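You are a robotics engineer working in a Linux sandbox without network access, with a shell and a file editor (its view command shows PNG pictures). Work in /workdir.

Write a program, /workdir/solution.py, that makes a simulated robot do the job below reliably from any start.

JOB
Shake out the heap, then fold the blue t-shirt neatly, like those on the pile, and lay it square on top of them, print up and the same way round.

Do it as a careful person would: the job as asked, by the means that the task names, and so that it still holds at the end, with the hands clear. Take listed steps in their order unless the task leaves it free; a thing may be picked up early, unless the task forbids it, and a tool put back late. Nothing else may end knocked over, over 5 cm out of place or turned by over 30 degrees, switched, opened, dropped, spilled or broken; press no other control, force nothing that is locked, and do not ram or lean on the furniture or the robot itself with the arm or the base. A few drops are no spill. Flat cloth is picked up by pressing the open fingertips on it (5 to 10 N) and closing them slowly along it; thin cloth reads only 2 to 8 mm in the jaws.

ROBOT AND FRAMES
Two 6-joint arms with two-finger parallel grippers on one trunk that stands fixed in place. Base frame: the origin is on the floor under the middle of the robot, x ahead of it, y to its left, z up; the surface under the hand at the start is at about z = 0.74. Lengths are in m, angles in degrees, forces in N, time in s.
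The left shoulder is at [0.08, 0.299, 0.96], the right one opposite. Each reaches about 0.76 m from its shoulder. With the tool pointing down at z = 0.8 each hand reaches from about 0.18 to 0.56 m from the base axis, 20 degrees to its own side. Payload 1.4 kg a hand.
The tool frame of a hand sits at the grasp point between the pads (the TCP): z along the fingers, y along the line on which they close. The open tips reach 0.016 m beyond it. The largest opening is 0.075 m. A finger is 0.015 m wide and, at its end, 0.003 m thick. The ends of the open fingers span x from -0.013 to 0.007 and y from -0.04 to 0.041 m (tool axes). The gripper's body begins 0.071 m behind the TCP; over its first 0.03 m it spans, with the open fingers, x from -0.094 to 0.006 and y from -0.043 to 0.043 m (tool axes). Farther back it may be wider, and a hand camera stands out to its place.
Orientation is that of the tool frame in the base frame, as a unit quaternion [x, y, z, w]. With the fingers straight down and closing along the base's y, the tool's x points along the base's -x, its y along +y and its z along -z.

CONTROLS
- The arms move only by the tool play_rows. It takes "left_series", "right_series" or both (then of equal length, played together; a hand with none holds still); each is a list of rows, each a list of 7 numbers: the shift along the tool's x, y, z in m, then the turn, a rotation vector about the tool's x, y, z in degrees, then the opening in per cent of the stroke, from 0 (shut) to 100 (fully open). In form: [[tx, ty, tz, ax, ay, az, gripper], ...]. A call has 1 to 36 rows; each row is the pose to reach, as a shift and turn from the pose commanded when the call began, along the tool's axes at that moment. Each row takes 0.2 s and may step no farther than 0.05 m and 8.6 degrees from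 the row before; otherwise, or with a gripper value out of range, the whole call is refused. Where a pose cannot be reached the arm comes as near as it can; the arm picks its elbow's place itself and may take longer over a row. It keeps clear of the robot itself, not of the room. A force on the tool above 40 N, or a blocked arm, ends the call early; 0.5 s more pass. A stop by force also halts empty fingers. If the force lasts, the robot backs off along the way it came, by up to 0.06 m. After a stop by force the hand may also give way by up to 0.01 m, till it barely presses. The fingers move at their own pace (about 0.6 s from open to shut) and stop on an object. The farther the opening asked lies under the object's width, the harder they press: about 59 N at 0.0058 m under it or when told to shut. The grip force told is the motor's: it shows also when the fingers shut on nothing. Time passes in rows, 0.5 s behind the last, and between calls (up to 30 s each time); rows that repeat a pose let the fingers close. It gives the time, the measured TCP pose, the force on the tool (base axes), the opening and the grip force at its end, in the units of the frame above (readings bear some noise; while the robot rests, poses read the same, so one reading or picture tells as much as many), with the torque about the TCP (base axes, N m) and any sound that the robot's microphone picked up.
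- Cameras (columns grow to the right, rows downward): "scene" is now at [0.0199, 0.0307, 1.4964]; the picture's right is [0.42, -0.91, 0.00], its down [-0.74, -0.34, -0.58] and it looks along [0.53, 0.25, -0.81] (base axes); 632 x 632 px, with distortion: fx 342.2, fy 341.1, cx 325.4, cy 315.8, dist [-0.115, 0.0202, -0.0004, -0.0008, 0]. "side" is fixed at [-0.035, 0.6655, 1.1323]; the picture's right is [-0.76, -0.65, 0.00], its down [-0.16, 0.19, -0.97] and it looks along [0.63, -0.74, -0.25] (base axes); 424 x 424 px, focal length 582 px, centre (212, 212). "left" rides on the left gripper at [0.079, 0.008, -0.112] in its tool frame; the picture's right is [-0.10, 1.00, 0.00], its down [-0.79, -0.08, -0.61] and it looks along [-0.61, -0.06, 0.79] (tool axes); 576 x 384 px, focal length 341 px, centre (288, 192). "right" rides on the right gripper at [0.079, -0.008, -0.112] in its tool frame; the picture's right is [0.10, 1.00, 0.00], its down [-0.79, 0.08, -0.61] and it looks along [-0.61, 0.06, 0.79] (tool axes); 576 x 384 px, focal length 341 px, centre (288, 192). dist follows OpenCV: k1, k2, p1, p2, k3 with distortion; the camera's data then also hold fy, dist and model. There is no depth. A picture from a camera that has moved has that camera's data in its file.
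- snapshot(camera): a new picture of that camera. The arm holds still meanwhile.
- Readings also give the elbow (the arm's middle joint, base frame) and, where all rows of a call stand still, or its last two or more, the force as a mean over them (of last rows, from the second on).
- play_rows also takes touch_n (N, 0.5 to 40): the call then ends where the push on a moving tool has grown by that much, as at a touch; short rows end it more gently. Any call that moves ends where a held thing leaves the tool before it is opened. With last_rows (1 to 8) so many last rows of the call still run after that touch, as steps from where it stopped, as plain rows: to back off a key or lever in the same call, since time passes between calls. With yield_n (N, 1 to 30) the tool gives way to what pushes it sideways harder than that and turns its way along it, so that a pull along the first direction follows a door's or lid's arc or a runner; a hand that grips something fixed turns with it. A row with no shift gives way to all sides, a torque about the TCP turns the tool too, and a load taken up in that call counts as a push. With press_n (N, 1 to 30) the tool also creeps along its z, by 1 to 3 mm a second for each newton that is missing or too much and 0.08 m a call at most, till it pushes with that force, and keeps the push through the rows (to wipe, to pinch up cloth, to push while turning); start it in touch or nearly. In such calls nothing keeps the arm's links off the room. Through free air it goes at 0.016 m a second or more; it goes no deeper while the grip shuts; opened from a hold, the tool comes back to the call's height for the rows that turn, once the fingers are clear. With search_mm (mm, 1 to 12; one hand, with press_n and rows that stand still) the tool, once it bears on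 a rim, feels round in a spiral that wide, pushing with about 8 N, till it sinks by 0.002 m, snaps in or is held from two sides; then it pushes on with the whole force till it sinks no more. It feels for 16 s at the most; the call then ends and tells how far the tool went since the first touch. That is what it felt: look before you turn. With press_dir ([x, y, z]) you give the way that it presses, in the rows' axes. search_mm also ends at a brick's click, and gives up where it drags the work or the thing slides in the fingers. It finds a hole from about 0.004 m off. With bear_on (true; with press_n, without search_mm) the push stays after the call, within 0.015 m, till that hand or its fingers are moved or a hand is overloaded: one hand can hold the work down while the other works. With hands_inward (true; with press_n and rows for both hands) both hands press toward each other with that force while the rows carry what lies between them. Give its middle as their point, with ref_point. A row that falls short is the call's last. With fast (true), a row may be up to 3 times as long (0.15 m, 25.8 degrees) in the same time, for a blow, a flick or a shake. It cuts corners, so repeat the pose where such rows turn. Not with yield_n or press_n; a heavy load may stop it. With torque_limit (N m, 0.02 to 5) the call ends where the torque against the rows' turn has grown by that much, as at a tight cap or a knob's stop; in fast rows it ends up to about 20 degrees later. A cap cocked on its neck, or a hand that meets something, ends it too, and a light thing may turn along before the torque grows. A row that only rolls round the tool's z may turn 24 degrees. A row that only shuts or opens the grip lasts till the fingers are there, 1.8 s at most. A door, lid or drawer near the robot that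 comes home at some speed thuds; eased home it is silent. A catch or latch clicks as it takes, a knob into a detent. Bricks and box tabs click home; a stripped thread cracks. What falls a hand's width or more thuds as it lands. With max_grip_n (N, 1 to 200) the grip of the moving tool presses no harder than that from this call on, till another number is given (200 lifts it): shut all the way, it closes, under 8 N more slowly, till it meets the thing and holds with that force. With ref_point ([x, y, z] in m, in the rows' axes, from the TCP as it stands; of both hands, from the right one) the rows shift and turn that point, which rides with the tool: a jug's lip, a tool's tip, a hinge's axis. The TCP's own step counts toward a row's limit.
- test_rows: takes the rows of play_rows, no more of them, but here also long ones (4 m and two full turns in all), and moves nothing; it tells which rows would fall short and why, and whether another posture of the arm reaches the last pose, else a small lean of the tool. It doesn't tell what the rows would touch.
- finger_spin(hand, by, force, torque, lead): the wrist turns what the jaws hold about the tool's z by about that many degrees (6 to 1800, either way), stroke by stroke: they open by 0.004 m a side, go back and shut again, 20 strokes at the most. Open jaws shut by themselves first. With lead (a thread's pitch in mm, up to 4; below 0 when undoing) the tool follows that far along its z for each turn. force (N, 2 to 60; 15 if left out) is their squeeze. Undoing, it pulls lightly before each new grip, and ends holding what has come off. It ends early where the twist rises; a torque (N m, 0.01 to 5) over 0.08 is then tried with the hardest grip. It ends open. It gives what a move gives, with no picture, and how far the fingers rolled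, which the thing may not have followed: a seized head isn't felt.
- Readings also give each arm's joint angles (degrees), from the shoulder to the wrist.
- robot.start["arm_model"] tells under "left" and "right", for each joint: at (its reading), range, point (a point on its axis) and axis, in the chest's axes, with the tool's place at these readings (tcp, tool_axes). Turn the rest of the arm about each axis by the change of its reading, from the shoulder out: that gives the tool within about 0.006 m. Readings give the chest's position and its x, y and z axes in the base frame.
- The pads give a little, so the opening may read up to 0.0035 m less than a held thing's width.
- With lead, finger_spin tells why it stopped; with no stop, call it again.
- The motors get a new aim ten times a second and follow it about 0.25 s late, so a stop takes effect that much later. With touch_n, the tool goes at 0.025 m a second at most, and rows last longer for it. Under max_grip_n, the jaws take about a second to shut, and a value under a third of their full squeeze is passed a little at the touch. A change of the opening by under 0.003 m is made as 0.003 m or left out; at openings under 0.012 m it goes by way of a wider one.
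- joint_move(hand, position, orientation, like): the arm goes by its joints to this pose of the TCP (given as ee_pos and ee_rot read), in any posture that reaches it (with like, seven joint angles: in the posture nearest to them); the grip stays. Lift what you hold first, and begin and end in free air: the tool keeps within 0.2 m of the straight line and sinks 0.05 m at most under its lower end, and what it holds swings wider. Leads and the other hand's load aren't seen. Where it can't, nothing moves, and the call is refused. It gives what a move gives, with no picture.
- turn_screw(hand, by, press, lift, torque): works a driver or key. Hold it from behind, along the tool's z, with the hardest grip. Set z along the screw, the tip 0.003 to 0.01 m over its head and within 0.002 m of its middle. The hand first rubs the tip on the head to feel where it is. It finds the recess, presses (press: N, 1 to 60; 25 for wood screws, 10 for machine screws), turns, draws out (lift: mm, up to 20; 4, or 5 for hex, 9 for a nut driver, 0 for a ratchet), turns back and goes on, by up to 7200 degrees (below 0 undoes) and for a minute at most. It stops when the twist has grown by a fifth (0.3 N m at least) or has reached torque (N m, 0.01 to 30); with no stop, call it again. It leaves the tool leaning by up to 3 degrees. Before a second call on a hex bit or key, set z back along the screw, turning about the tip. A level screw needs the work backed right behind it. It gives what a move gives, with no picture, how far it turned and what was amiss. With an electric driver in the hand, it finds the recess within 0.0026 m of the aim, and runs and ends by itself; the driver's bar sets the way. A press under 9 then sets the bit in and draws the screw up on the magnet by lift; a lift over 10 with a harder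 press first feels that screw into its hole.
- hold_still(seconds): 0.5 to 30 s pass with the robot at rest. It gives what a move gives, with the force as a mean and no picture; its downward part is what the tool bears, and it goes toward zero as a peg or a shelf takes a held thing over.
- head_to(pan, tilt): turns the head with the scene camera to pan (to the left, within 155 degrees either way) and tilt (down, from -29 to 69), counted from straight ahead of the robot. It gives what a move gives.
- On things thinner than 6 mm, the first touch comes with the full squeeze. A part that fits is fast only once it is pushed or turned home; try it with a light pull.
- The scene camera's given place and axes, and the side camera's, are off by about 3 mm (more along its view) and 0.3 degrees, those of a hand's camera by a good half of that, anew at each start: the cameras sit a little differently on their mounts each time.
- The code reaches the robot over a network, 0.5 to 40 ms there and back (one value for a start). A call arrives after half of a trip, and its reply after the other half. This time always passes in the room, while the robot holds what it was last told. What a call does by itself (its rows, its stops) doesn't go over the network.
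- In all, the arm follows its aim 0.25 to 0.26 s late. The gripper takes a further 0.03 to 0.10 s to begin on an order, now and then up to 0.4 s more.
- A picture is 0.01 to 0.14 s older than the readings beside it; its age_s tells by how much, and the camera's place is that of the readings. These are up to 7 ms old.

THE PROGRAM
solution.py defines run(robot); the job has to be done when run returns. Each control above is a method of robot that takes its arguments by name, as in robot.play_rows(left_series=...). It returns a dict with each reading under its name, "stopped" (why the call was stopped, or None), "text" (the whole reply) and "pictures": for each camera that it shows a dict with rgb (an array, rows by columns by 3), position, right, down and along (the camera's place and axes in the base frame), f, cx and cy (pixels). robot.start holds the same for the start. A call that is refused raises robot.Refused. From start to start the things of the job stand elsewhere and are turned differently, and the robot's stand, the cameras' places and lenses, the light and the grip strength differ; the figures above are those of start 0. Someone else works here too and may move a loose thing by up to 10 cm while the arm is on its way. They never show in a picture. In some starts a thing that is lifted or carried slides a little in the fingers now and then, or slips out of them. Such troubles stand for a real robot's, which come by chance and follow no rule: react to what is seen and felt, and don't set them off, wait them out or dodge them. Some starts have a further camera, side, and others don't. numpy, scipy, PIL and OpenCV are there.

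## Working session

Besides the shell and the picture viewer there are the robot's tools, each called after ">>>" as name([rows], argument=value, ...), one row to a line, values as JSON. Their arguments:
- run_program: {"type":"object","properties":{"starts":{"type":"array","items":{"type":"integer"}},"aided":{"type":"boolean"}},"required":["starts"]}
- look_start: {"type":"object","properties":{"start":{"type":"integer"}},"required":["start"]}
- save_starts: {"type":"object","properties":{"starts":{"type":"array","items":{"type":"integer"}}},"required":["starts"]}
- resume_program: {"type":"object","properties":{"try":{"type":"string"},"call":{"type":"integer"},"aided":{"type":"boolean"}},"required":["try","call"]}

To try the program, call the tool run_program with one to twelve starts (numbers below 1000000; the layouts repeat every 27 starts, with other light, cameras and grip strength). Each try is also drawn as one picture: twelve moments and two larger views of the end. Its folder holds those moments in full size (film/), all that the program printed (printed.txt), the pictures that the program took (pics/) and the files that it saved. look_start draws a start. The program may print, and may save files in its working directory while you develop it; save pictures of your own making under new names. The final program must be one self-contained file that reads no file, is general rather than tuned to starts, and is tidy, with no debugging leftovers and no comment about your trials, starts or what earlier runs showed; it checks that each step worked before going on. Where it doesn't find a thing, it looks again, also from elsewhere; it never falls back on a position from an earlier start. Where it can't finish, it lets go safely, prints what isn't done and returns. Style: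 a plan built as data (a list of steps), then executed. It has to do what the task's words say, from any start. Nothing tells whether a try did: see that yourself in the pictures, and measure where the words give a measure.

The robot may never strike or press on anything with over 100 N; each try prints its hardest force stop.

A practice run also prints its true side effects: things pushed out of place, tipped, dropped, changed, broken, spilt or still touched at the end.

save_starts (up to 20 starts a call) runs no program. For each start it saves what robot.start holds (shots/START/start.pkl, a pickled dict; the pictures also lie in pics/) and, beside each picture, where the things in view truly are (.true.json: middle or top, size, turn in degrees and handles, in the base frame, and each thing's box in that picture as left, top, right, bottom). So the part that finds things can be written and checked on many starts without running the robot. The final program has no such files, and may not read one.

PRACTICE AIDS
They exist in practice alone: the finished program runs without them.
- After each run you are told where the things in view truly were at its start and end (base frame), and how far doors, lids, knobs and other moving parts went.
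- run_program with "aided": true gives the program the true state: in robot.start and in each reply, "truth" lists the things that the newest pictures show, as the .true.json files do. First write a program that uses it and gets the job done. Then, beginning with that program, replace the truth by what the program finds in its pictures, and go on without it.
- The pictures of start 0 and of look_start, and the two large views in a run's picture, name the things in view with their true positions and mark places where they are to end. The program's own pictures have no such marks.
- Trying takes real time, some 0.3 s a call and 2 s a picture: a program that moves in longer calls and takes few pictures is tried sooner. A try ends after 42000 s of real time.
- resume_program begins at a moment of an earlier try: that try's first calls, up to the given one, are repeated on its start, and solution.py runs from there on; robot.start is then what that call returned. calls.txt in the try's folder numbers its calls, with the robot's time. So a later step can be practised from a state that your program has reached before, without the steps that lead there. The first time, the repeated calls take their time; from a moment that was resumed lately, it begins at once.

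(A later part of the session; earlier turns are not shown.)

```bash
cd /workdir && ls dev && wc -l dev/p*.py && cat dev/final.py && cat dev/wrapper.py && cat dev/build.sh
```

```text
all.py
brief.sh
build.sh
buildx.sh
chain.py
col.py
d_exp1.py
d_exp2.py
d_log.py
d_resume.py
d_tail.py
e1.py
e2.py
e3.py
e4.py
e5.py
ed.py
exp.py
exp_smooth.py
expres.py
fin.py
final.py
geo.py
grid.py
half.py
hands.py
hemx.py
ik.py
judge.py
keep.sh
kin.py
lab.py
lib0.py
mock.py
mock2.py
mont.py
near.py
over.py
p0_head.py
p1_026_old.py
p1_027_old.py
p1_028_old.py
p1_034_old.py
p1_035_old.py
p1_040_old.py
p1_arm.py
p1_five_old.py
p1_old.py
p2_027_old.py
p2_028_old.py
p2_035_old.py
p2_040_old.py
p2_058_old.py
p2_old.py
p2_see.py
p3_017_old.py
p3_018_old.py
p3_020_old.py
p3_022_old.py
p3_026_old.py
p3_027_old.py
p3_028_old.py
p3_034_old.py
p3_035_old.py
p3_040_old.py
p3_042_old.py
p3_047_old.py
p3_058_old.py
p3_flap_old.py
p3_job.py
p3_shoulder_old.py
p3_side_old.py
piles.pkl
pinches.py
room.py
scoops.py
seen.py
seen_now.py
seq.py
shift.py
short.sh
sights.py
slant.py
slant2.py
stackcheck.py
steps.py
suncheck.py
tops.py
touch.py
vis0.py
widths.sh
wrapper.py
x_swing.py
    16 dev/p0_head.py
   250 dev/p1_026_old.py
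   243 dev/p1_027_old.py
   241 dev/p1_028_old.py
   251 dev/p1_034_old.py
   251 dev/p1_035_old.py
   251 dev/p1_040_old.py
   251 dev/p1_arm.py
   235 dev/p1_five_old.py
   190 dev/p1_old.py
   332 dev/p2_027_old.py
   341 dev/p2_028_old.py
   341 dev/p2_035_old.py
   361 dev/p2_040_old.py
   354 dev/p2_058_old.py
   264 dev/p2_old.py
   354 dev/p2_see.py
   419 dev/p3_017_old.py
   414 dev/p3_018_old.py
   432 dev/p3_020_old.py
   506 dev/p3_022_old.py
   566 dev/p3_026_old.py
   574 dev/p3_027_old.py
   700 dev/p3_028_old.py
   723 dev/p3_034_old.py
   728 dev/p3_035_old.py
   747 dev/p3_040_old.py
   758 dev/p3_042_old.py
   792 dev/p3_047_old.py
   812 dev/p3_058_old.py
   425 dev/p3_flap_old.py
   812 dev/p3_job.py
   382 dev/p3_shoulder_old.py
   406 dev/p3_side_old.py
    24 dev/pinches.py
 14746 total
"""writes the tidy program to /workdir/solution.py (or to the given path)"""
import re,sys
s=''.join(open('/workdir/dev/'+f).read() for f in ('p0_head.py','p1_arm.py','p2_see.py','p3_job.py'))
s=''.join(l for l in s.splitlines(True) if '# DEV' not in l)
old='''    def picture(self, tag="", camera="scene"):
        reply = self.robot.snapshot(camera=camera)
        return reply["pictures"][camera]
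'''
assert old in s
s=s.replace(old,'''    def picture(self, camera="scene"):
        return self.robot.snapshot(camera=camera)["pictures"][camera]
''')
s=re.sub(r'self\.picture\("[a-z ]+"(?:, )?','self.picture(',s)
s=re.sub(r'\n\n\n(    def )',r'\n\n\1',s)
assert not re.search(r'\blog\(|LOG|DEV|side_look',s)
compile(s,'solution.py','exec')
open(sys.argv[1] if len(sys.argv)>1 else '/workdir/solution.py','w').write(s)
import io,tokenize,ast,re,functools
W=120
BEFORE={'for':0,'if':2,'else':3,'or':3,'and':4,'|':6,'&':6,'+':9,'-':10,'<':12,'>':12,'*':16,'/':16}
def best(line):
    ind=len(line)-len(line.lstrip()); text=line.strip()
    T=[t for t in tokenize.generate_tokens(io.StringIO(text).readline) if t.string.strip()]
    block=text.endswith(':')
    @functools.cache
    def go(i,col,stack):
        """tokens from i on start at column col"""
        shift=col-T[i].start[1]; st=list(stack); res=(1e9,None)
        if len(text)+shift<=W: return (0.004*(W-len(text)-shift)**2*0.3,[' '*col+text[T[i].start[1]:]])
        for j in range(i,len(T)):
            t=T[j]
            if j>i and st:
                p=T[j-1]; spaced=t.start[1]>p.end[1]
                cost=1 if p.string==',' else BEFORE.get(t.string) if spaced and text[t.end[1]:t.end[1]+1]==' ' else None
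                if cost is not None:
                    c=st[-1]+(4 if block and st[-1]==ind+4 else 0)
                    r=go(j,c,tuple(st)); total=r[0]+22+cost+14*len(st)+0.15*c+0.002*(W-p.end[1]-shift)**2
                    if total<res[0]: res=(total,[' '*col+text[T[i].start[1]:p.end[1]]]+r[1])
            if t.end[1]+shift>W: break
            if t.type==tokenize.OP and t.string in '([{': st.append(t.end[1]+shift)
            if t.type==tokenize.OP and t.string in ')]}': st.pop()
        return res
    return go(0,ind,())
def wrap(src):
    lines=src.split('\n'); spans=[]; start=None; comment=False
    for t in tokenize.generate_tokens(io.StringIO(src).readline):
        if t.type==tokenize.COMMENT and start: comment=True
        if t.type in(tokenize.NL,tokenize.COMMENT,tokenize.INDENT,tokenize.DEDENT,tokenize.ENDMARKER): continue
        if start is None: start=t.start[0]; comment=t.type==tokenize.STRING
        if t.type==tokenize.NEWLINE:
            if not comment: spans.append((start-1,t.end[0]))
            start=None
    for a,b in spans[::-1]:
        if max(map(len,lines[a:b]))<=W: continue
        one=' '.join([lines[a]]+[l.strip() for l in lines[a+1:b]]); opts=[one]
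        m=re.match(r'(\s*(?:return |[\w.\[\], ]+ [&+-]?= ))(.*)()$',one) or re.match(r'(\s*(?:if|elif) )(.*)(:)$',one)
        if m: opts.append(m[1]+'('+m[2]+')'+m[3])
        r=min((best(o) for o in opts),key=lambda r:r[0])
        if r[1]: lines[a:b]=r[1]
    out='\n'.join(lines); assert ast.dump(ast.parse(out))==ast.dump(ast.parse(src)); return out
cd /workdir/dev; cat p0_head.py d_log.py p1_arm.py p2_see.py p3_job.py seen_now.py d_resume.py d_tail.py > ../solution.py
```

```bash
cd /workdir && cat dev/p0_head.py dev/p1_arm.py
```

```text
import itertools
import math

import cv2
import numpy as np
from scipy import ndimage
from scipy.optimize import least_squares
from scipy.spatial.distance import cdist
from scipy.spatial.transform import Rotation

TABLE, PILE_TOP, THICKNESS = 0.74, 0.793, 0.024
FOLDED, BOARD = np.array([0.244, 0.215]), np.array([0.30, 0.25])
ONE_LAYER, TWO_LAYERS, ALL_LAYERS = 0.0007, 0.0024, 0.0058  # the least that the jaws read on them
HANDS = ("left", "right")


class Trouble(Exception):
    """A step did not work out."""


def heading(vector):
    return math.degrees(math.atan2(vector[1], vector[0]))


def unit(angle):
    return np.array([math.cos(math.radians(angle)), math.sin(math.radians(angle))])


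def wrap(angle):
    return (angle + 180) % 360 - 180


def distance(a, b):
    return float(np.linalg.norm(np.asarray(a) - b))


def to_base(origin, angle, points):
    """Points given along and to the left of a heading, in the base frame."""
    return origin + np.asarray(points) @ np.array([unit(angle), unit(angle + 90)])


def to_local(origin, angle, points):
    return (np.asarray(points) - origin) @ np.array([unit(angle), unit(angle + 90)]).T


# ---------------------------------------------------------------- arm geometry
# A pose is (x, y, z, yaw, tilt, bank): the fingertips are at x, y, z and pinch a ridge that runs along the heading yaw.
# The fingers lean from straight down by tilt toward that heading, and by bank about the ridge to its left.

SHOULDER = {"left": np.array([0.06, 0.3, 0.96]), "right": np.array([0.06, -0.3, 0.96])}
UPPER_ARM, FOREARM, FOREARM_BEND = 0.264, math.hypot(0.245, 0.06), math.atan2(0.06, 0.245)
JOINT_LOW, JOINT_HIGH = np.array([-140, -60, 6, -82, 10, -110]), np.array([140, 110, 164, 82, 170, 110])
PLATE_LOW, PLATE_HIGH = np.array([-0.3, -0.42, 0.765]), np.array([0.157, 0.42, 0.842])
HAND_POINTS = np.array([[0, 0, -0.016], [-0.02, 0, -0.061], [-0.042, 0, -0.106], [-0.044, 0, -0.146], [0.079, 0, -0.128]])
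RADII_AT_PLATE = np.array([0.04] * 4 + [0.069] * 2 + [0.033, 0.059, 0.059, 0.068, 0.058])
RADII_AT_PILE, RISES_AT_PILE = np.array([[0.04, 0.018]] * 6 + [[-1, 0], [0.018, 0.018], [0.062, 0], [0.06, 0], [0.034, 0.018]]).T
RADII_AT_ARM = np.array([0.075, 0.051, 0.051, 0.051, 0.03, 0.064, 0.025, 0.028, 0.039, 0.044, 0.008])
PINCH_REACH, FINGERTIP, ARM_GAP, NO_PILE = 0.675, 0.016, 0.035, (np.array([9.0, 0.0]), 0)


def tool_axes(poses):
    return Rotation.from_euler("ZXY", poses[..., [3, 5, 4]] * [1, 1, -1] + [0, 0, 180], degrees=True).as_matrix()


def tool_frame(pose):
    """Place and axes of the tool frame at a pose."""
    axes = tool_axes(pose)
    return pose[:3] - FINGERTIP * axes[:, 2], axes


def pose_of(tip, turn):
    yaw, bank, pitch = turn.as_euler("ZXY", degrees=True)
    return np.array([*tip, yaw, wrap(180 - pitch), bank])


def blend(a, b, share):
    """The pose that lies this share of the shortest way from one pose to another."""
    first, last = (Rotation.from_matrix(tool_axes(pose)) for pose in (a, b))
    return pose_of((a + share * (b - a))[:3], Rotation.from_rotvec(share * (last * first.inv()).as_rotvec()) * first)


def turn_between(a, b):
    """The most that the tool turns while its angles change evenly from one pose to another."""
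    yaw, tilt, bank = (b - a)[3:6]
    return math.sqrt(yaw**2 + tilt**2 + bank**2 + max(0, *(-2 * yaw * tilt * math.sin(math.radians(pose[5])) for pose in (a, b))))


def solve_arm(hand, poses):
    """Joint angles, spare reach, and points along the forearm and hand."""
    axes = tool_axes(poses)
    x, y, z = np.moveaxis(axes, -1, 0)
    wrist = poses[:, :3] - 0.1823 * z - 0.044 * x - SHOULDER[hand]
    swing = np.arctan2(wrist[:, 1], wrist[:, 0])
    out, up = np.stack([np.cos(swing), np.sin(swing), 0 * swing], axis=-1), np.array([0.0, 0.0, 1.0])
    aside = np.arcsin(np.clip(z[:, 1] * out[:, 0] - z[:, 0] * out[:, 1], -1, 1))
    pitch = np.arctan2(-z[:, 2], (z * out).sum(axis=1))
    r, h = (wrist * out).sum(axis=1) - 0.02 - 0.074 * np.cos(pitch), wrist[:, 2] + 0.074 * np.sin(pitch)
    d = np.clip(np.hypot(r, h), 0.02, UPPER_ARM + FOREARM - 1e-6)
    upper = np.arctan2(h, r) + np.arccos((UPPER_ARM**2 + d * d - FOREARM**2) / (2 * UPPER_ARM * d))
    fore = upper - np.arccos((d * d - UPPER_ARM**2 - FOREARM**2) / (2 * UPPER_ARM * FOREARM)) - FOREARM_BEND
    level = -out * np.sin(pitch)[:, None] - up * np.cos(pitch)[:, None]
    roll = np.arctan2(-(y * level).sum(axis=1), (x * level).sum(axis=1))
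    joints = np.degrees(np.stack([swing, np.pi / 2 - upper, upper - fore, pitch + fore, np.pi / 2 + aside, roll], axis=-1))
    elbow = out * (0.02 + UPPER_ARM * np.cos(upper))[:, None] + up * UPPER_ARM * np.sin(upper)[:, None]
    forearm_end = out * (r + 0.02)[:, None] + up * h[:, None]
    arm = np.stack([elbow + t * (forearm_end - elbow) for t in (0, 0.25, 0.5, 0.75, 1)] + [wrist], axis=1)
    points = np.concatenate([SHOULDER[hand] + arm, poses[:, None, :3] + np.einsum("kj,nij->nki", HAND_POINTS, axes)], axis=1)
    return joints, UPPER_ARM + FOREARM - np.hypot(r, h), points


def arm_gaps(left_poses, right_poses):
    """The gap between the arms for each left pose (rows) with each right pose (columns)."""
    left, right = solve_arm("left", left_poses)[2], solve_arm("right", right_poses)[2]
    gaps = cdist(left.reshape(-1, 3), right.reshape(-1, 3)).reshape(*left.shape[:2], *right.shape[:2])
    return (gaps - RADII_AT_ARM[:, None, None] - RADII_AT_ARM).min(axis=(1, 3))


TURNS = np.array(sorted(((0, 0, 0, yaw, tilt, 0) for yaw in range(-120, 121, 6) for tilt in range(-120, 121, 3)), key=np.linalg.norm), float)
BANKED_TURNS = np.array(sorted(itertools.product([0], [0], [0, 0.015, 0.03], *[range(-60, 61, 6)] * 3), key=lambda turn: math.hypot(1200 * turn[2], *turn[3:])))


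def facing(hand, point, z, tilt=8.0, yaw=None):
    """A pose over a point with the hand facing away from its shoulder, or turned from there toward yaw."""
    away = heading(np.asarray(point[:2]) - SHOULDER[hand][:2])
    return np.array([point[0], point[1], z, away + (0 if yaw is None else np.clip(yaw - away, -95, 95)), tilt, 0])


# ---------------------------------------------------------------- moving

class Arms:
    """Plays paths of poses and keeps track of what each hand was last told."""

    def __init__(self, robot):
        self.robot, self.reading = robot, robot.start
        self.pose, self.frame, self.unsure, self.pile = {}, {}, set(), NO_PILE
        self.opening = {hand: 100.0 if self.width(hand) > 0.01 else 0.0 for hand in HANDS}
        for hand in HANDS:
            self.adopt_reading(hand)

    def position(self, hand):
        return self.reading[hand + "_ee_pos"] + Rotation.from_quat(self.reading[hand + "_ee_rot"]).apply([0, 0, FINGERTIP])

    def width(self, hand):
        return self.reading[hand + "_gripper_width"]

    def holds(self, hand):
        return self.opening[hand] < 10 and self.width(hand) > ONE_LAYER

    def adopt_reading(self, hand):
        turn = Rotation.from_quat(self.reading[hand + "_ee_rot"])
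        self.pose[hand] = pose_of(self.position(hand), turn)
        self.frame[hand] = (np.array(self.reading[hand + "_ee_pos"]), turn.as_matrix())
        self.unsure.add(hand)

    def anchor(self, hand):
        """Tells a hand its pose outright, so that later shifts start from a known place."""
        place, axes = self.frame[hand]
        self.reading = self.robot.joint_move(hand=hand, position=place.tolist(), orientation=Rotation.from_matrix(axes).as_quat().tolist())
        self.unsure.discard(hand)

    def allowed(self, hand, poses):
        """Which poses are in reach and keep the hand off table, pile, base plate and its own shoulder."""
        joints, spare, points = solve_arm(hand, poses)
        to_plate = np.linalg.norm(points - np.clip(points, PLATE_LOW, PLATE_HIGH), axis=-1) - RADII_AT_PLATE
        beside_pile = np.linalg.norm((np.abs(to_local(*self.pile, points[..., :2])) - FOLDED / 2).clip(0), axis=-1)
        heights = points[..., 2] + (np.where(beside_pile[:, 6:7] < 0.015, PILE_TOP + 0.012, TABLE) - poses[:, 2:3]).clip(0)
        to_pile = np.hypot(beside_pile, (heights - PILE_TOP - RISES_AT_PILE).clip(0)) - RADII_AT_PILE
        return ((spare > 0.006) & (np.abs(poses[:, 4] - 55) < 71) & (np.abs(poses[:, 5]) < 85) & np.all((joints > JOINT_LOW) & (joints < JOINT_HIGH), axis=1)
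                & (to_plate.min(axis=1) > 0.008) & (to_pile.min(axis=1) > 0) & (heights[:, -1] > TABLE + 0.038)
                & (np.linalg.norm(points[:, 4:] - SHOULDER[hand], axis=-1).min(axis=1) > 0.12))

    def near_poses(self, hand, pose, count):
        """Some allowed poses at this place, the least turned first; if there are none, at the nearest place with some."""
        pose, turns = np.array(pose, float), BANKED_TURNS if pose[5] else TURNS
        for _ in range(40):
            options = np.empty((0, 6))
            for some in np.split(turns, [200, 1000]):
                options = np.vstack([options, (pose + some)[self.allowed(hand, pose + some)]])
                if len(options) >= count:
                    break
            if len(options):
                return options[:count]
            away = pose[:2] - SHOULDER[hand][:2]
            pose[:2] += 0.006 * (-away / np.linalg.norm(away) if np.linalg.norm(away) > 0.5 and pose[0] > 0.24 else unit(0))
        raise Trouble(f"the {hand} hand cannot reach its place")

    def resolved(self, wishes):
        """Allowed poses near the wished ones that keep the arms apart, and the gap between the arms."""
        poses = {hand: np.array(wishes.get(hand, self.pose[hand]), float)[None] for hand in HANDS}
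        if all(self.allowed(hand, poses[hand])[0] for hand in wishes) and arm_gaps(*poses.values()) > ARM_GAP:
            return {hand: poses[hand][0] for hand in wishes}, ARM_GAP
        for count, stride in ((6, 1), (60, 1), (300, 5)):
            left, right = (self.near_poses(hand, poses[hand][0], count)[::stride] if hand in wishes else poses[hand] for hand in HANDS)
            gaps = arm_gaps(left, right)
            if gaps.max() > ARM_GAP:
                break
        turned = [np.linalg.norm((some - poses[hand])[:, 3:], axis=1) for hand, some in zip(HANDS, (left, right))]
        cost = np.hypot(turned[0][:, None], turned[1]) + 3000 * np.maximum(ARM_GAP - gaps, 0)
        i, j = np.unravel_index(np.argmin(cost), cost.shape)
        return {hand: pose for hand, pose in zip(HANDS, (left[i], right[j])) if hand in wishes}, gaps[i, j]

    def rows_through(self, paths, step, turn):
        """Pose and opening of each hand, row by row, along waypoints (pose, opening); None keeps what was."""
        def needed(a, b):
            return max(1, *(math.ceil(max(distance(a[hand][:3], b[hand][:3]) / step, turn_between(a[hand], b[hand]) / turn) - 0.03)
                            for hand in a))

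        def settled(row):
            poses = self.resolved({hand: state[:6] for hand, state in row.items()})[0]
            return {hand: np.append(poses[hand], row[hand][6]) for hand in row}

        def between(a, b, count):
            return [{hand: a[hand] + (b[hand] - a[hand]) * k / count for hand in a} for k in range(1, count + 1)]

        rows = [{hand: np.append(self.pose[hand], self.opening[hand]) for hand in paths}]
        for waypoint in zip(*paths.values()):
            goal = {hand: np.append(rows[-1][hand][:6] if pose is None else pose, rows[-1][hand][6] if opening is None else opening)
                    for hand, (pose, opening) in zip(paths, waypoint)}
            if all(pose is None for pose, _ in waypoint):
                rows.append(goal)
                continue
            goal = settled(goal)
            for row in [settled(row) for row in between(rows[-1], goal, needed(rows[-1], goal))[:-1]] + [goal]:
                rows += between(rows[-1], row, needed(rows[-1], row))
        return rows[1:]

    def play(self, paths, speed=0.225):
        """Moves the named hands together through their waypoints."""
        fast, shortfalls = speed > 0.24, 0
        limits = speed * 0.2, min(24.0, 34 * speed) if fast else 8.0
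        rows = self.rows_through(paths, *limits)
        while rows:
            played = self.play_rows(rows[:36], fast)
            rows = rows[played:]
            if self.reading["stopped"]:
                raise Trouble(self.reading["stopped"])
            if "out of reach" in self.reading["text"]:
                shortfalls += 1
                if shortfalls > 4:
                    raise Trouble("an arm keeps falling short of its path")
                rows = self.rows_through({hand: [(row[hand][:6], row[hand][6]) for row in rows] for hand in paths}, *limits)

    def play_rows(self, rows, fast):
        """Plays rows in one call and returns how many of them were played."""
        series = {}
        for hand in rows[0]:
            origin, axes = self.frame[hand]
            series[hand + "_series"] = [
                [*((tool_frame(row[hand])[0] - origin) @ axes).tolist(),
                 *Rotation.from_matrix(axes.T @ tool_axes(row[hand])).as_rotvec(degrees=True).tolist(),
                 float(np.clip(row[hand][6], 0, 100))] for row in rows]
        self.reading = self.robot.play_rows(**series, fast=fast)
        cut_short = self.reading["stopped"] or "out of reach" in self.reading["text"]
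        last = len(rows) - 1
        if cut_short:
            last = int(np.argmin([sum(distance(row[hand][:3], self.position(hand)) for hand in row) for row in rows]))
        for hand, state in rows[last].items():
            self.pose[hand], self.opening[hand], self.frame[hand] = state[:6].copy(), state[6], tool_frame(state)
        log_move(self, rows[0], rows)  # DEV
        if cut_short:
            for hand in rows[0]:
                self.adopt_reading(hand)
        return last + 1

    def shifted(self, hand, by=(0, 0), up=0.0, back=0.0):
        """The hand's pose, moved along the table, raised and drawn back along the fingers."""
        return self.pose[hand] + [*([*by, up] - back * tool_axes(self.pose[hand])[:, 2]), 0, 0, 0]
```

```bash
cd /workdir && cat dev/p2_see.py
```

```text
# ---------------------------------------------------------------- seeing

CELL, CORNER, CELLS = 0.002, np.array([0.1, -0.7]), (500, 750)
GRID = CORNER + CELL * np.stack(np.indices(CELLS), axis=-1)


def project(camera, points):
    """Pixel columns and rows of points in the base frame."""
    ray = np.asarray(points, float) - camera["position"]
    depth = np.maximum(ray @ camera["along"], 1e-3)
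    x, y = ray @ camera["right"] / depth, ray @ camera["down"] / depth
    k1, k2, p1, p2, k3 = camera.get("dist", np.zeros(5))
    r2 = np.minimum(x * x + y * y, 4.0)
    scale = 1 + r2 * (k1 + r2 * (k2 + r2 * k3))
    x, y = x * scale + 2 * p1 * x * y + p2 * (r2 + 2 * x * x), y * scale + p1 * (r2 + 2 * y * y) + 2 * p2 * x * y
    return np.stack([camera["f"] * x + camera["cx"], camera.get("fy", camera["f"]) * y + camera["cy"]], axis=-1)


def sample(camera, points):
    pixels = project(camera, points).astype(np.float32)
    picture = cv2.GaussianBlur(np.ascontiguousarray(camera["rgb"]).astype(np.float32), (0, 0), 0.6)
    return cv2.remap(picture, pixels[..., 0], pixels[..., 1], cv2.INTER_LINEAR)


def white_balance(camera):
    """Gains that give the green table top its standard colour."""
    colours = sample(camera, np.dstack([GRID, np.full(CELLS, TABLE)])[100:340:4, 250:600:4]).reshape(-1, 3)
    greens = colours[(colours[:, 1] > colours[:, 0]) & (colours[:, 1] > 1.05 * colours[:, 2])]
    return np.array([120.0, 148.0, 118.0]) / np.median(greens, axis=0) if len(greens) > 200 else np.ones(3)


def colours_in(picture, darkest=35):
    """Masks of blue cloth, yellow print, white and green table top."""
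    r, g, b = np.moveaxis(picture, -1, 0)
    return {"blue": (b > 1.04 * g) & (b > 1.28 * r) & (b > 22),
            "yellow": (r > 1.5 * b) & (g > 1.45 * b) & (r > 0.82 * g) & (r > 80),
            "white": (g < 1.1 * r) & (np.minimum(np.minimum(r, g), b) > 105),
            "green": (g > 1.1 * r) & (g > 1.06 * b) & (g > darkest)}


def colours_at(camera, points):
    return colours_in(sample(camera, points) * white_balance(camera))


def from_above(camera, z):
    return colours_at(camera, np.dstack([GRID, np.full(CELLS, z)]))


def disc(radius):
    size = 2 * round(radius / CELL) + 1
    return cv2.getStructuringElement(cv2.MORPH_ELLIPSE, (size, size))


def morph(mask, operation, radius):
    return cv2.morphologyEx(mask.astype(np.uint8), operation, disc(radius)) > 0


def area(mask):
    return mask.sum() * CELL**2


def patches(mask, least=0.002):
    """The connected parts of a mask with at least this area, largest first, their holes filled."""
    labels, count = ndimage.label(mask)
    sizes = np.bincount(labels.ravel(), minlength=count + 1)[1:] * CELL**2
    return [ndimage.binary_fill_holes(labels == k + 1) for k in np.argsort(-sizes) if sizes[k] >= least]


def hull(mask):
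    filled = np.zeros(CELLS, np.uint8)
    cv2.fillConvexPoly(filled, cv2.convexHull(cv2.findNonZero(mask.astype(np.uint8))), 1)
    return filled > 0


class Shape:
    """A region of the table as seen from above."""

    def __init__(self, mask):
        self.mask, self.points, self.area = mask, GRID[mask], area(mask)
        inside, outside = (cv2.distanceTransform(m.astype(np.uint8), cv2.DIST_L2, 5) for m in (mask, ~mask))
        self.field = CELL * np.where(mask, inside - 0.5, 0.5 - outside)
        contours = cv2.findContours(mask.astype(np.uint8), cv2.RETR_EXTERNAL, cv2.CHAIN_APPROX_NONE)[0]
        self.outline = CORNER + CELL * max(contours, key=len)[:, 0, ::-1]  # has the region on its left

    def depth(self, points):
        """How far inside the region points lie; below zero outside."""
        cells = (np.asarray(points) - CORNER) / CELL
        return ndimage.map_coordinates(self.field, cells.reshape(-1, 2).T, order=1, mode="nearest").reshape(cells.shape[:-1])

    def tip_at(self, point, radius=0.042):
        """A place to pinch, just inside the outline at a point."""
        return self.points[np.linalg.norm(self.points - point, axis=1) < radius].mean(axis=0)

    def tip_near(self, point):
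        return self.tip_at(self.outline[np.argmin(np.linalg.norm(self.outline - point, axis=1))])

    def tip_toward(self, angle):
        return self.tip_at(self.points[np.argmax(self.points @ unit(angle))])

    def far_cuff(self, angle):
        """A cuff at the far end toward a heading, known by the armpit's notch beside it, or None.

        Returns its corner, and 1 if the shoulder goes on to the left from there, else -1.
        """
        cover = cv2.filter2D(self.mask.astype(np.float32), -1, disc(0.032) / disc(0.032).sum())
        bulge = 0.52 - cover[tuple(np.round((self.outline - CORNER) / CELL).astype(int).T)]
        short = (self.outline @ unit(angle)).max() - self.outline @ unit(angle)
        found = []
        for k in np.flatnonzero((bulge == ndimage.maximum_filter1d(bulge, 25, mode="wrap")) & (bulge > 0.07) & (short < 0.04)):
            near = (k + np.arange(-90, 91)) % len(bulge)
            apart = np.linalg.norm(self.outline[near] - self.outline[k], axis=1)
            notch = (0.01 - bulge[near]).clip(0, 0.16) * (short[near] < 0.17) * np.exp(-((apart - 0.11) / 0.05) ** 2)
            found.append((min(bulge[k], 0.2) * notch.max(), k, 1 if np.argmax(notch) < 90 else -1))
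        score, k, side = max(found, default=(0, 0, 0))
        log("  cuff score %.4f" % score, self.outline[k], side)  # DEV
        return (self.outline[k], side) if score > 0.009 else None

    def collar(self, frame):
        """The dip between the collar's two peaks near a frame's origin, or None."""
        outs, downs = np.arange(-0.12, 0.121, 0.002), np.arange(-0.05, 0.08, 0.001)
        top = downs[-1] - 0.001 * (self.depth(frame.at(np.stack(np.meshgrid(downs, outs), axis=-1))) / CELL + 0.5).clip(0, 1).sum(axis=1)
        peaks = ((np.roll(top, 8) + np.roll(top, -8)) / 2 - top).clip(max=0.016) * (np.abs(outs) < 0.103)
        pairs = 0.8 * np.minimum(peaks[:, None], peaks) + 0.1 * (peaks[:, None] + peaks) - 8 * (outs - outs[:, None] - 0.103) ** 2
        middle = sum(np.unravel_index(np.argmax(pairs), pairs.shape)) // 2
        log("  collar %.1f" % (1000 * pairs.max()), top[middle], outs[middle])  # DEV
        return frame.at((top[middle], outs[middle])) if pairs.max() > 0.004 else None

    def inside_edges(self, frame, along, inset):
        """For each hand the point that lies so far inside its edge of the region, at one place along a frame."""
        own = frame.own(self.points)
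        across = own[np.abs(own[:, 0] - along) < 0.015, 1]
        return {"left": frame.at((along, across.max() - inset)), "right": frame.at((along, across.min() + inset))}

    def inside_top(self, frame, out, inset):
        """The point that lies so far inside the region's upper end, at one place across a frame."""
        own = frame.own(self.points)
        return frame.at((own[np.abs(own[:, 1] - out) < 0.004, 0].min() + inset, out))

    def template(self, frame, least):
        """The part of the outline that lies beyond a point of a frame, along both its axes."""
        own = frame.own(self.outline[::10])
        return Template(*[pair for pair in zip(own, own[1:]) if np.all(pair[0] > least)])

    def box(self, near_angle):
        """Middle, heading and size of the rectangle that fits best, turned about like near_angle."""
        angles = near_angle + np.arange(-45, 45, 0.5)
        spans = [np.percentile(to_local(0, angle, self.outline), [4, 96], axis=0) for angle in angles]
        gaps = [np.abs(to_local(0, angle, self.outline)[:, None] - span).min(axis=(1, 2)).clip(max=0.01).mean()
                for angle, span in zip(angles, spans)]
        best = int(np.argmin(gaps))
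        return to_base(0, angles[best], spans[best].mean(axis=0)), angles[best], spans[best][1] - spans[best][0] + CELL


class Cloth(Shape):
    """A shirt as seen from above, with the middle of the sun in its print if that shows."""

    def __init__(self, mask, colours, z):
        super().__init__(mask)
        sun = morph(colours["yellow"] & mask, cv2.MORPH_CLOSE, 0.008)
        letters = morph(colours["white"] & (self.field > 0.01) & ~morph(sun, cv2.MORPH_DILATE, 0.008), cv2.MORPH_OPEN, 0.003)
        self.sun, self.sun_area = GRID[sun].mean(axis=0) if area(sun) > 0.001 else None, area(sun)
        self.marks = {colour: (Shape(part), z) for colour, part in (("green", mask), ("yellow", sun), ("white", letters)) if part.any()}


def cloth_in(colours, free):
    """Blue cloth together with its print."""
    large_white = morph(morph(colours["white"], cv2.MORPH_OPEN, 0.022), cv2.MORPH_DILATE, 0.02)
    ink = colours["yellow"] | (colours["white"] & free & ~large_white)
    return morph(colours["blue"] | (morph(colours["blue"] | ink, cv2.MORPH_CLOSE, 0.008) & morph(ink, cv2.MORPH_DILATE, 0.008)),
                 cv2.MORPH_OPEN, 0.003)


def sun_near(camera, near, z):
    """The middle of the print's sun on cloth at height z, judged mostly by its rim, as a hand may hide a part; near if none shows."""
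    colours = from_above(camera, z)
    for sun in patches(colours["yellow"] & (np.linalg.norm(GRID - near, axis=-1) < 0.1), 0.0008):
        middle = GRID[sun].mean(axis=0)
        rim = GRID[sun & ~morph(sun, cv2.MORPH_ERODE, CELL) & morph(colours["blue"], cv2.MORPH_DILATE, 0.01)]
        centre = least_squares(lambda point: np.append(np.linalg.norm(rim - point, axis=1) - SUN_RADIUS, point - middle), middle).x
        return 0.8 * centre + 0.2 * middle
    return near


def slack_between(camera, left, right):
    """By how much the cloth that hangs between two points is longer than their span."""
    drop = np.arange(-0.05, 0.35, 0.003)
    colours = colours_at(camera, (left + right) / 2 - drop[:, None, None] * [0, 0, 1])
    span, sag = distance(left, right), drop[np.argmax(colours["blue"] | colours["yellow"])]
    return math.hypot(span, 2 * max(sag, 0)) - span


def reading_error(camera, tip, marks, expected):
    """Shift and turn from where fingertips are read to where they truly lie, judged by the borders of the cloth in their own camera.

    marks gives for each colour that borders on the blue its shape on the table and its height.
    """
    def grown(mask, pixels):
        return cv2.dilate(cv2.morphologyEx(mask.astype(np.uint8), cv2.MORPH_OPEN, np.ones((7, 7))), np.ones((2 * pixels + 1,) * 2)) > 0

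    def on_cloth(colour, error):
        turn = Rotation.from_rotvec(error[3:])
        eye, turned = tip + error[:3] + turn.apply(camera["position"] - tip), turn.apply(rays[colour])
        return (eye + turned * (marks[colour][1] - eye[2]) / np.minimum(turned[:, 2:], -0.05))[:, :2]

    def misfits(error, slack):
        gaps = np.concatenate([marks[colour][0].depth(on_cloth(colour, error)) / (slack - 0.002 / rays[colour][:, 2]) for colour in rays])
        return np.append(np.sign(gaps) * np.sqrt(np.log1p(gaps**2) * 60 / max(len(gaps), 150)), (error - expected) / usual)

    colours = colours_in(cv2.GaussianBlur(camera["rgb"].astype(np.float32), (0, 0), 1.2) * white_balance(camera), darkest=60)
    colours["white"] &= ~grown(colours["yellow"], 14)
    error, usual, rays = expected, np.array([0.009, 0.009, 0.008, 0.03, 0.03, 0.03]), {}
    for colour in marks:
        rows, columns = (a[::3] for a in np.nonzero(grown(colours[colour], 1) & ~grown(colours[colour], 0) & grown(colours["blue"], 10)))
        seen = camera["along"] + (np.outer(columns - camera["cx"], camera["right"]) + np.outer(rows - camera["cy"], camera["down"])) / camera["f"]
        rays[colour] = seen / np.linalg.norm(seen, axis=1, keepdims=True)
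        places = on_cloth(colour, error)
        rays[colour] = rays[colour][(np.linalg.norm(places - tip[:2], axis=1) < 0.27) & (rays[colour][:, 2] < -0.2)
                                    & (np.abs(marks[colour][0].depth(places)) < 0.05)]
    for slack in (0.008, 0.0):
        error = least_squares(misfits, error, x_scale=usual, args=(slack,), max_nfev=25).x
    log("  located", (error[:3] * 1000).round(), np.degrees(error[3:]).round(1), "cost %.0f" % (misfits(error, 0) ** 2).sum(), [len(r) for r in rays.values()])  # DEV
    reading_error.seen = {colour: on_cloth(colour, error) for colour in rays}  # DEV
    return error.clip(-3.5 * usual, 3.5 * usual)


class Table:
    """The table top, the pile on it and the free room beside the pile."""

    def __init__(self, camera):
        colours = from_above(camera, TABLE)
        greens = patches(morph(colours["green"], cv2.MORPH_OPEN, 0.004), 0.1)
        if not greens:
            raise Trouble("the table is not in sight")
        self.top = hull(greens[0])
        self.top_depth = Shape(self.top).depth
        self.pile = self.find_pile(camera)
        if self.pile is None:
            raise Trouble("the pile is not in sight")
        taken = morph(self.top & colours["white"], cv2.MORPH_OPEN, 0.003)
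        cloth = morph(cloth_in(colours, False) & self.top, cv2.MORPH_DILATE, 0.006)
        open_top = morph((colours["green"] | cloth) & self.top & ~taken, cv2.MORPH_OPEN, 0.004)
        self.board = np.all(np.abs(to_local(*self.pile, GRID) + [0.008, 0]) < BOARD / 2 + 0.004, axis=-1)
        behind_pile = np.all(np.abs(to_local(*self.pile, GRID)) < BOARD / 2 + 0.07, axis=-1) & ~colours["green"]
        self.taken = self.board | (behind_pile & hull(self.pile_seen(cloth)))
        self.free = Shape(patches(open_top | self.taken, 0.1)[0] & ~self.taken)

    def pile_seen(self, cloth):
        return min(patches(cloth, 0.015), key=lambda patch: np.linalg.norm(GRID[patch].mean(axis=0) - self.pile[0]))

    def find_pile(self, camera):
        """Middle and collar heading of the stack of blue cloth that has a white board round it, or None."""
        colours = from_above(camera, PILE_TOP - 0.021)
        for patch in patches(cloth_in(colours, False) & morph(self.top, cv2.MORPH_DILATE, 0.03), 0.03):
            rim = morph(patch, cv2.MORPH_DILATE, 0.02) & ~patch
            sun = colours["yellow"] & patch
            if colours["white"][rim].mean() > 0.2 and area(sun) > 0.002:
                shape = Shape(patch)
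                middle, angle, size = shape.box(heading(shape.points.mean(axis=0) - GRID[sun].mean(axis=0)))
                if np.all(np.abs(size - FOLDED) < 0.04):
                    return middle + 0.002 * unit(angle), angle
        return None

    def shirt(self, camera, z, thickness=0.0, behind_arms=False):
        """The loose shirt beside the pile, with its top at height z and without its sides; or None."""
        colours = from_above(camera, z)
        room = morph(self.top, cv2.MORPH_DILATE, 0.03) & ~morph(self.taken, cv2.MORPH_DILATE, 0.004)
        if thickness:
            room &= cloth_in(from_above(camera, z - 0.8 * thickness), self.free.field > 0.012)
        parts = patches(cloth_in(colours, self.free.field > 0.012) & room, 0.002 if behind_arms else 0.008)
        parts = [part for part in parts if self.top[part].mean() > 0.5]
        return Cloth(np.any(parts, axis=0) if behind_arms else parts[0], colours, z) if parts else None

    def stack(self, camera):
        """The pile together with whatever cloth lies on it, or None."""
        colours = from_above(camera, PILE_TOP + THICKNESS)
        parts = [part for part in patches(cloth_in(colours, False), 0.02) if area(part & self.board) > 0.01]
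        return Cloth(parts[0], colours, PILE_TOP + THICKNESS) if parts else None


class Template:
    """Stretches of outline that have the cloth on their left."""

    def __init__(self, *stretches):
        points, normals = [], []
        for a, b in np.array([pair for corners in stretches for pair in zip(corners, corners[1:])]):
            count = max(2, round(np.linalg.norm(b - a) / 0.012))
            points += [a + (b - a) * (k + 0.5) / count for k in range(count)]
            normals += [unit(heading(b - a) + 90)] * count
        self.points, self.inward = np.array(points), np.array(normals)

    def misfit(self, shape, placings):
        """The mean gap, each at most 0.015 m, between outline and template for rows of (x, y, angle)."""
        turn, gap = np.radians(placings[:, 2:]), 0.0
        for offset in (-0.006, 0.006):
            x, y = (self.points + offset * self.inward).T
            placed = np.stack([x * np.cos(turn) - y * np.sin(turn), x * np.sin(turn) + y * np.cos(turn)], axis=-1)
            gap = gap + np.abs(shape.depth(placings[:, None, :2] + placed) - offset) / 2
        return np.minimum(gap, 0.015).mean(axis=1)

    def fit(self, shape, near_angle):
        """Misfit and placing of the best match that is turned about like near_angle."""
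        return self.search(shape, GRID[::6, ::6][shape.field[::6, ::6] > 0.02], near_angle + np.arange(-36, 37, 6.0))

    def follow(self, shape, guess):
        """Misfit and placing of the best match close to a guess."""
        middles = guess.at(self.points.mean(axis=0)) + 0.008 * (np.array(list(np.ndindex(11, 11))) - 5)
        return self.search(shape, middles, guess.angle + np.arange(-9, 10, 3.0))

    def search(self, shape, middles, angles):
        def placings(places, turns):
            return np.vstack([np.column_stack([places - to_base(0, turn, pivot), np.full(len(places), turn)]) for turn in turns])

        pivot, found = self.points.mean(axis=0), []
        trials = placings(middles, angles)
        for best in trials[np.argsort(self.misfit(shape, trials))[:4]]:
            for size in (1.0, 1.0, 0.5, 0.5, 0.25, 0.25, 0.12):
                trials = placings(to_base(best[:2], best[2], pivot) + 0.005 * size * (np.array(list(np.ndindex(3, 3))) - 1),
                                  best[2] + 2.5 * size * np.array([-1, 0, 1]))
                scores = self.misfit(shape, trials)
                best = trials[np.argmin(scores)]
            found.append((float(scores.min()), Placing(best[:2], best[2])))
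        return min(found, key=lambda match: match[0])


class Placing:
    """Where the shirt's own coordinates (down from the collar, out to one side) lie on the table."""

    def __init__(self, origin, angle, side=1):
        self.origin, self.angle, self.side = np.array(origin), float(angle), float(side)

    def at(self, points):
        return to_base(self.origin, self.angle, np.asarray(points) * [1, self.side])

    def own(self, points):
        return to_local(self.origin, self.angle, points) * [1, self.side]

    def moved(self, down, out, turn=0):
        return Placing(self.at((down, out)), self.angle + turn, self.side)

    def toward(self, other, share):
        return Placing(self.origin + share * (other.origin - self.origin), self.angle + share * (other.angle - self.angle), self.side)


BACK_NECK, COLLAR, SEAM = (0.02, 0.0), (0.0, 0.057), (0.04, 0.152)
CUFF_TOP, CUFF_LOW, ARMPIT, HEM = (0.125, 0.262), (0.21, 0.2), (0.195, 0.17), (0.47, 0.17)
LENGTH, HALF_WIDTH = HEM
BODY = Template([(0.3, -HALF_WIDTH), (LENGTH, -HALF_WIDTH), HEM, (0.3, HALF_WIDTH)])
SUN, SUN_RADIUS = (0.175, 0.0), 0.044
NEAR_PART = Template([(0.027, 0.12), COLLAR, BACK_NECK, (0.0, -0.057), (0.036, -0.14)],
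                     [(0.24, -HALF_WIDTH), (LENGTH, -HALF_WIDTH), (LENGTH, 0.08)])
CREASE = 0.1
ONE_SIDE = Template([(LENGTH, -0.08), (LENGTH, 0.08)], [(0.45, CREASE), (0.04, CREASE)], [COLLAR, BACK_NECK, (0.0, -0.057)])
```

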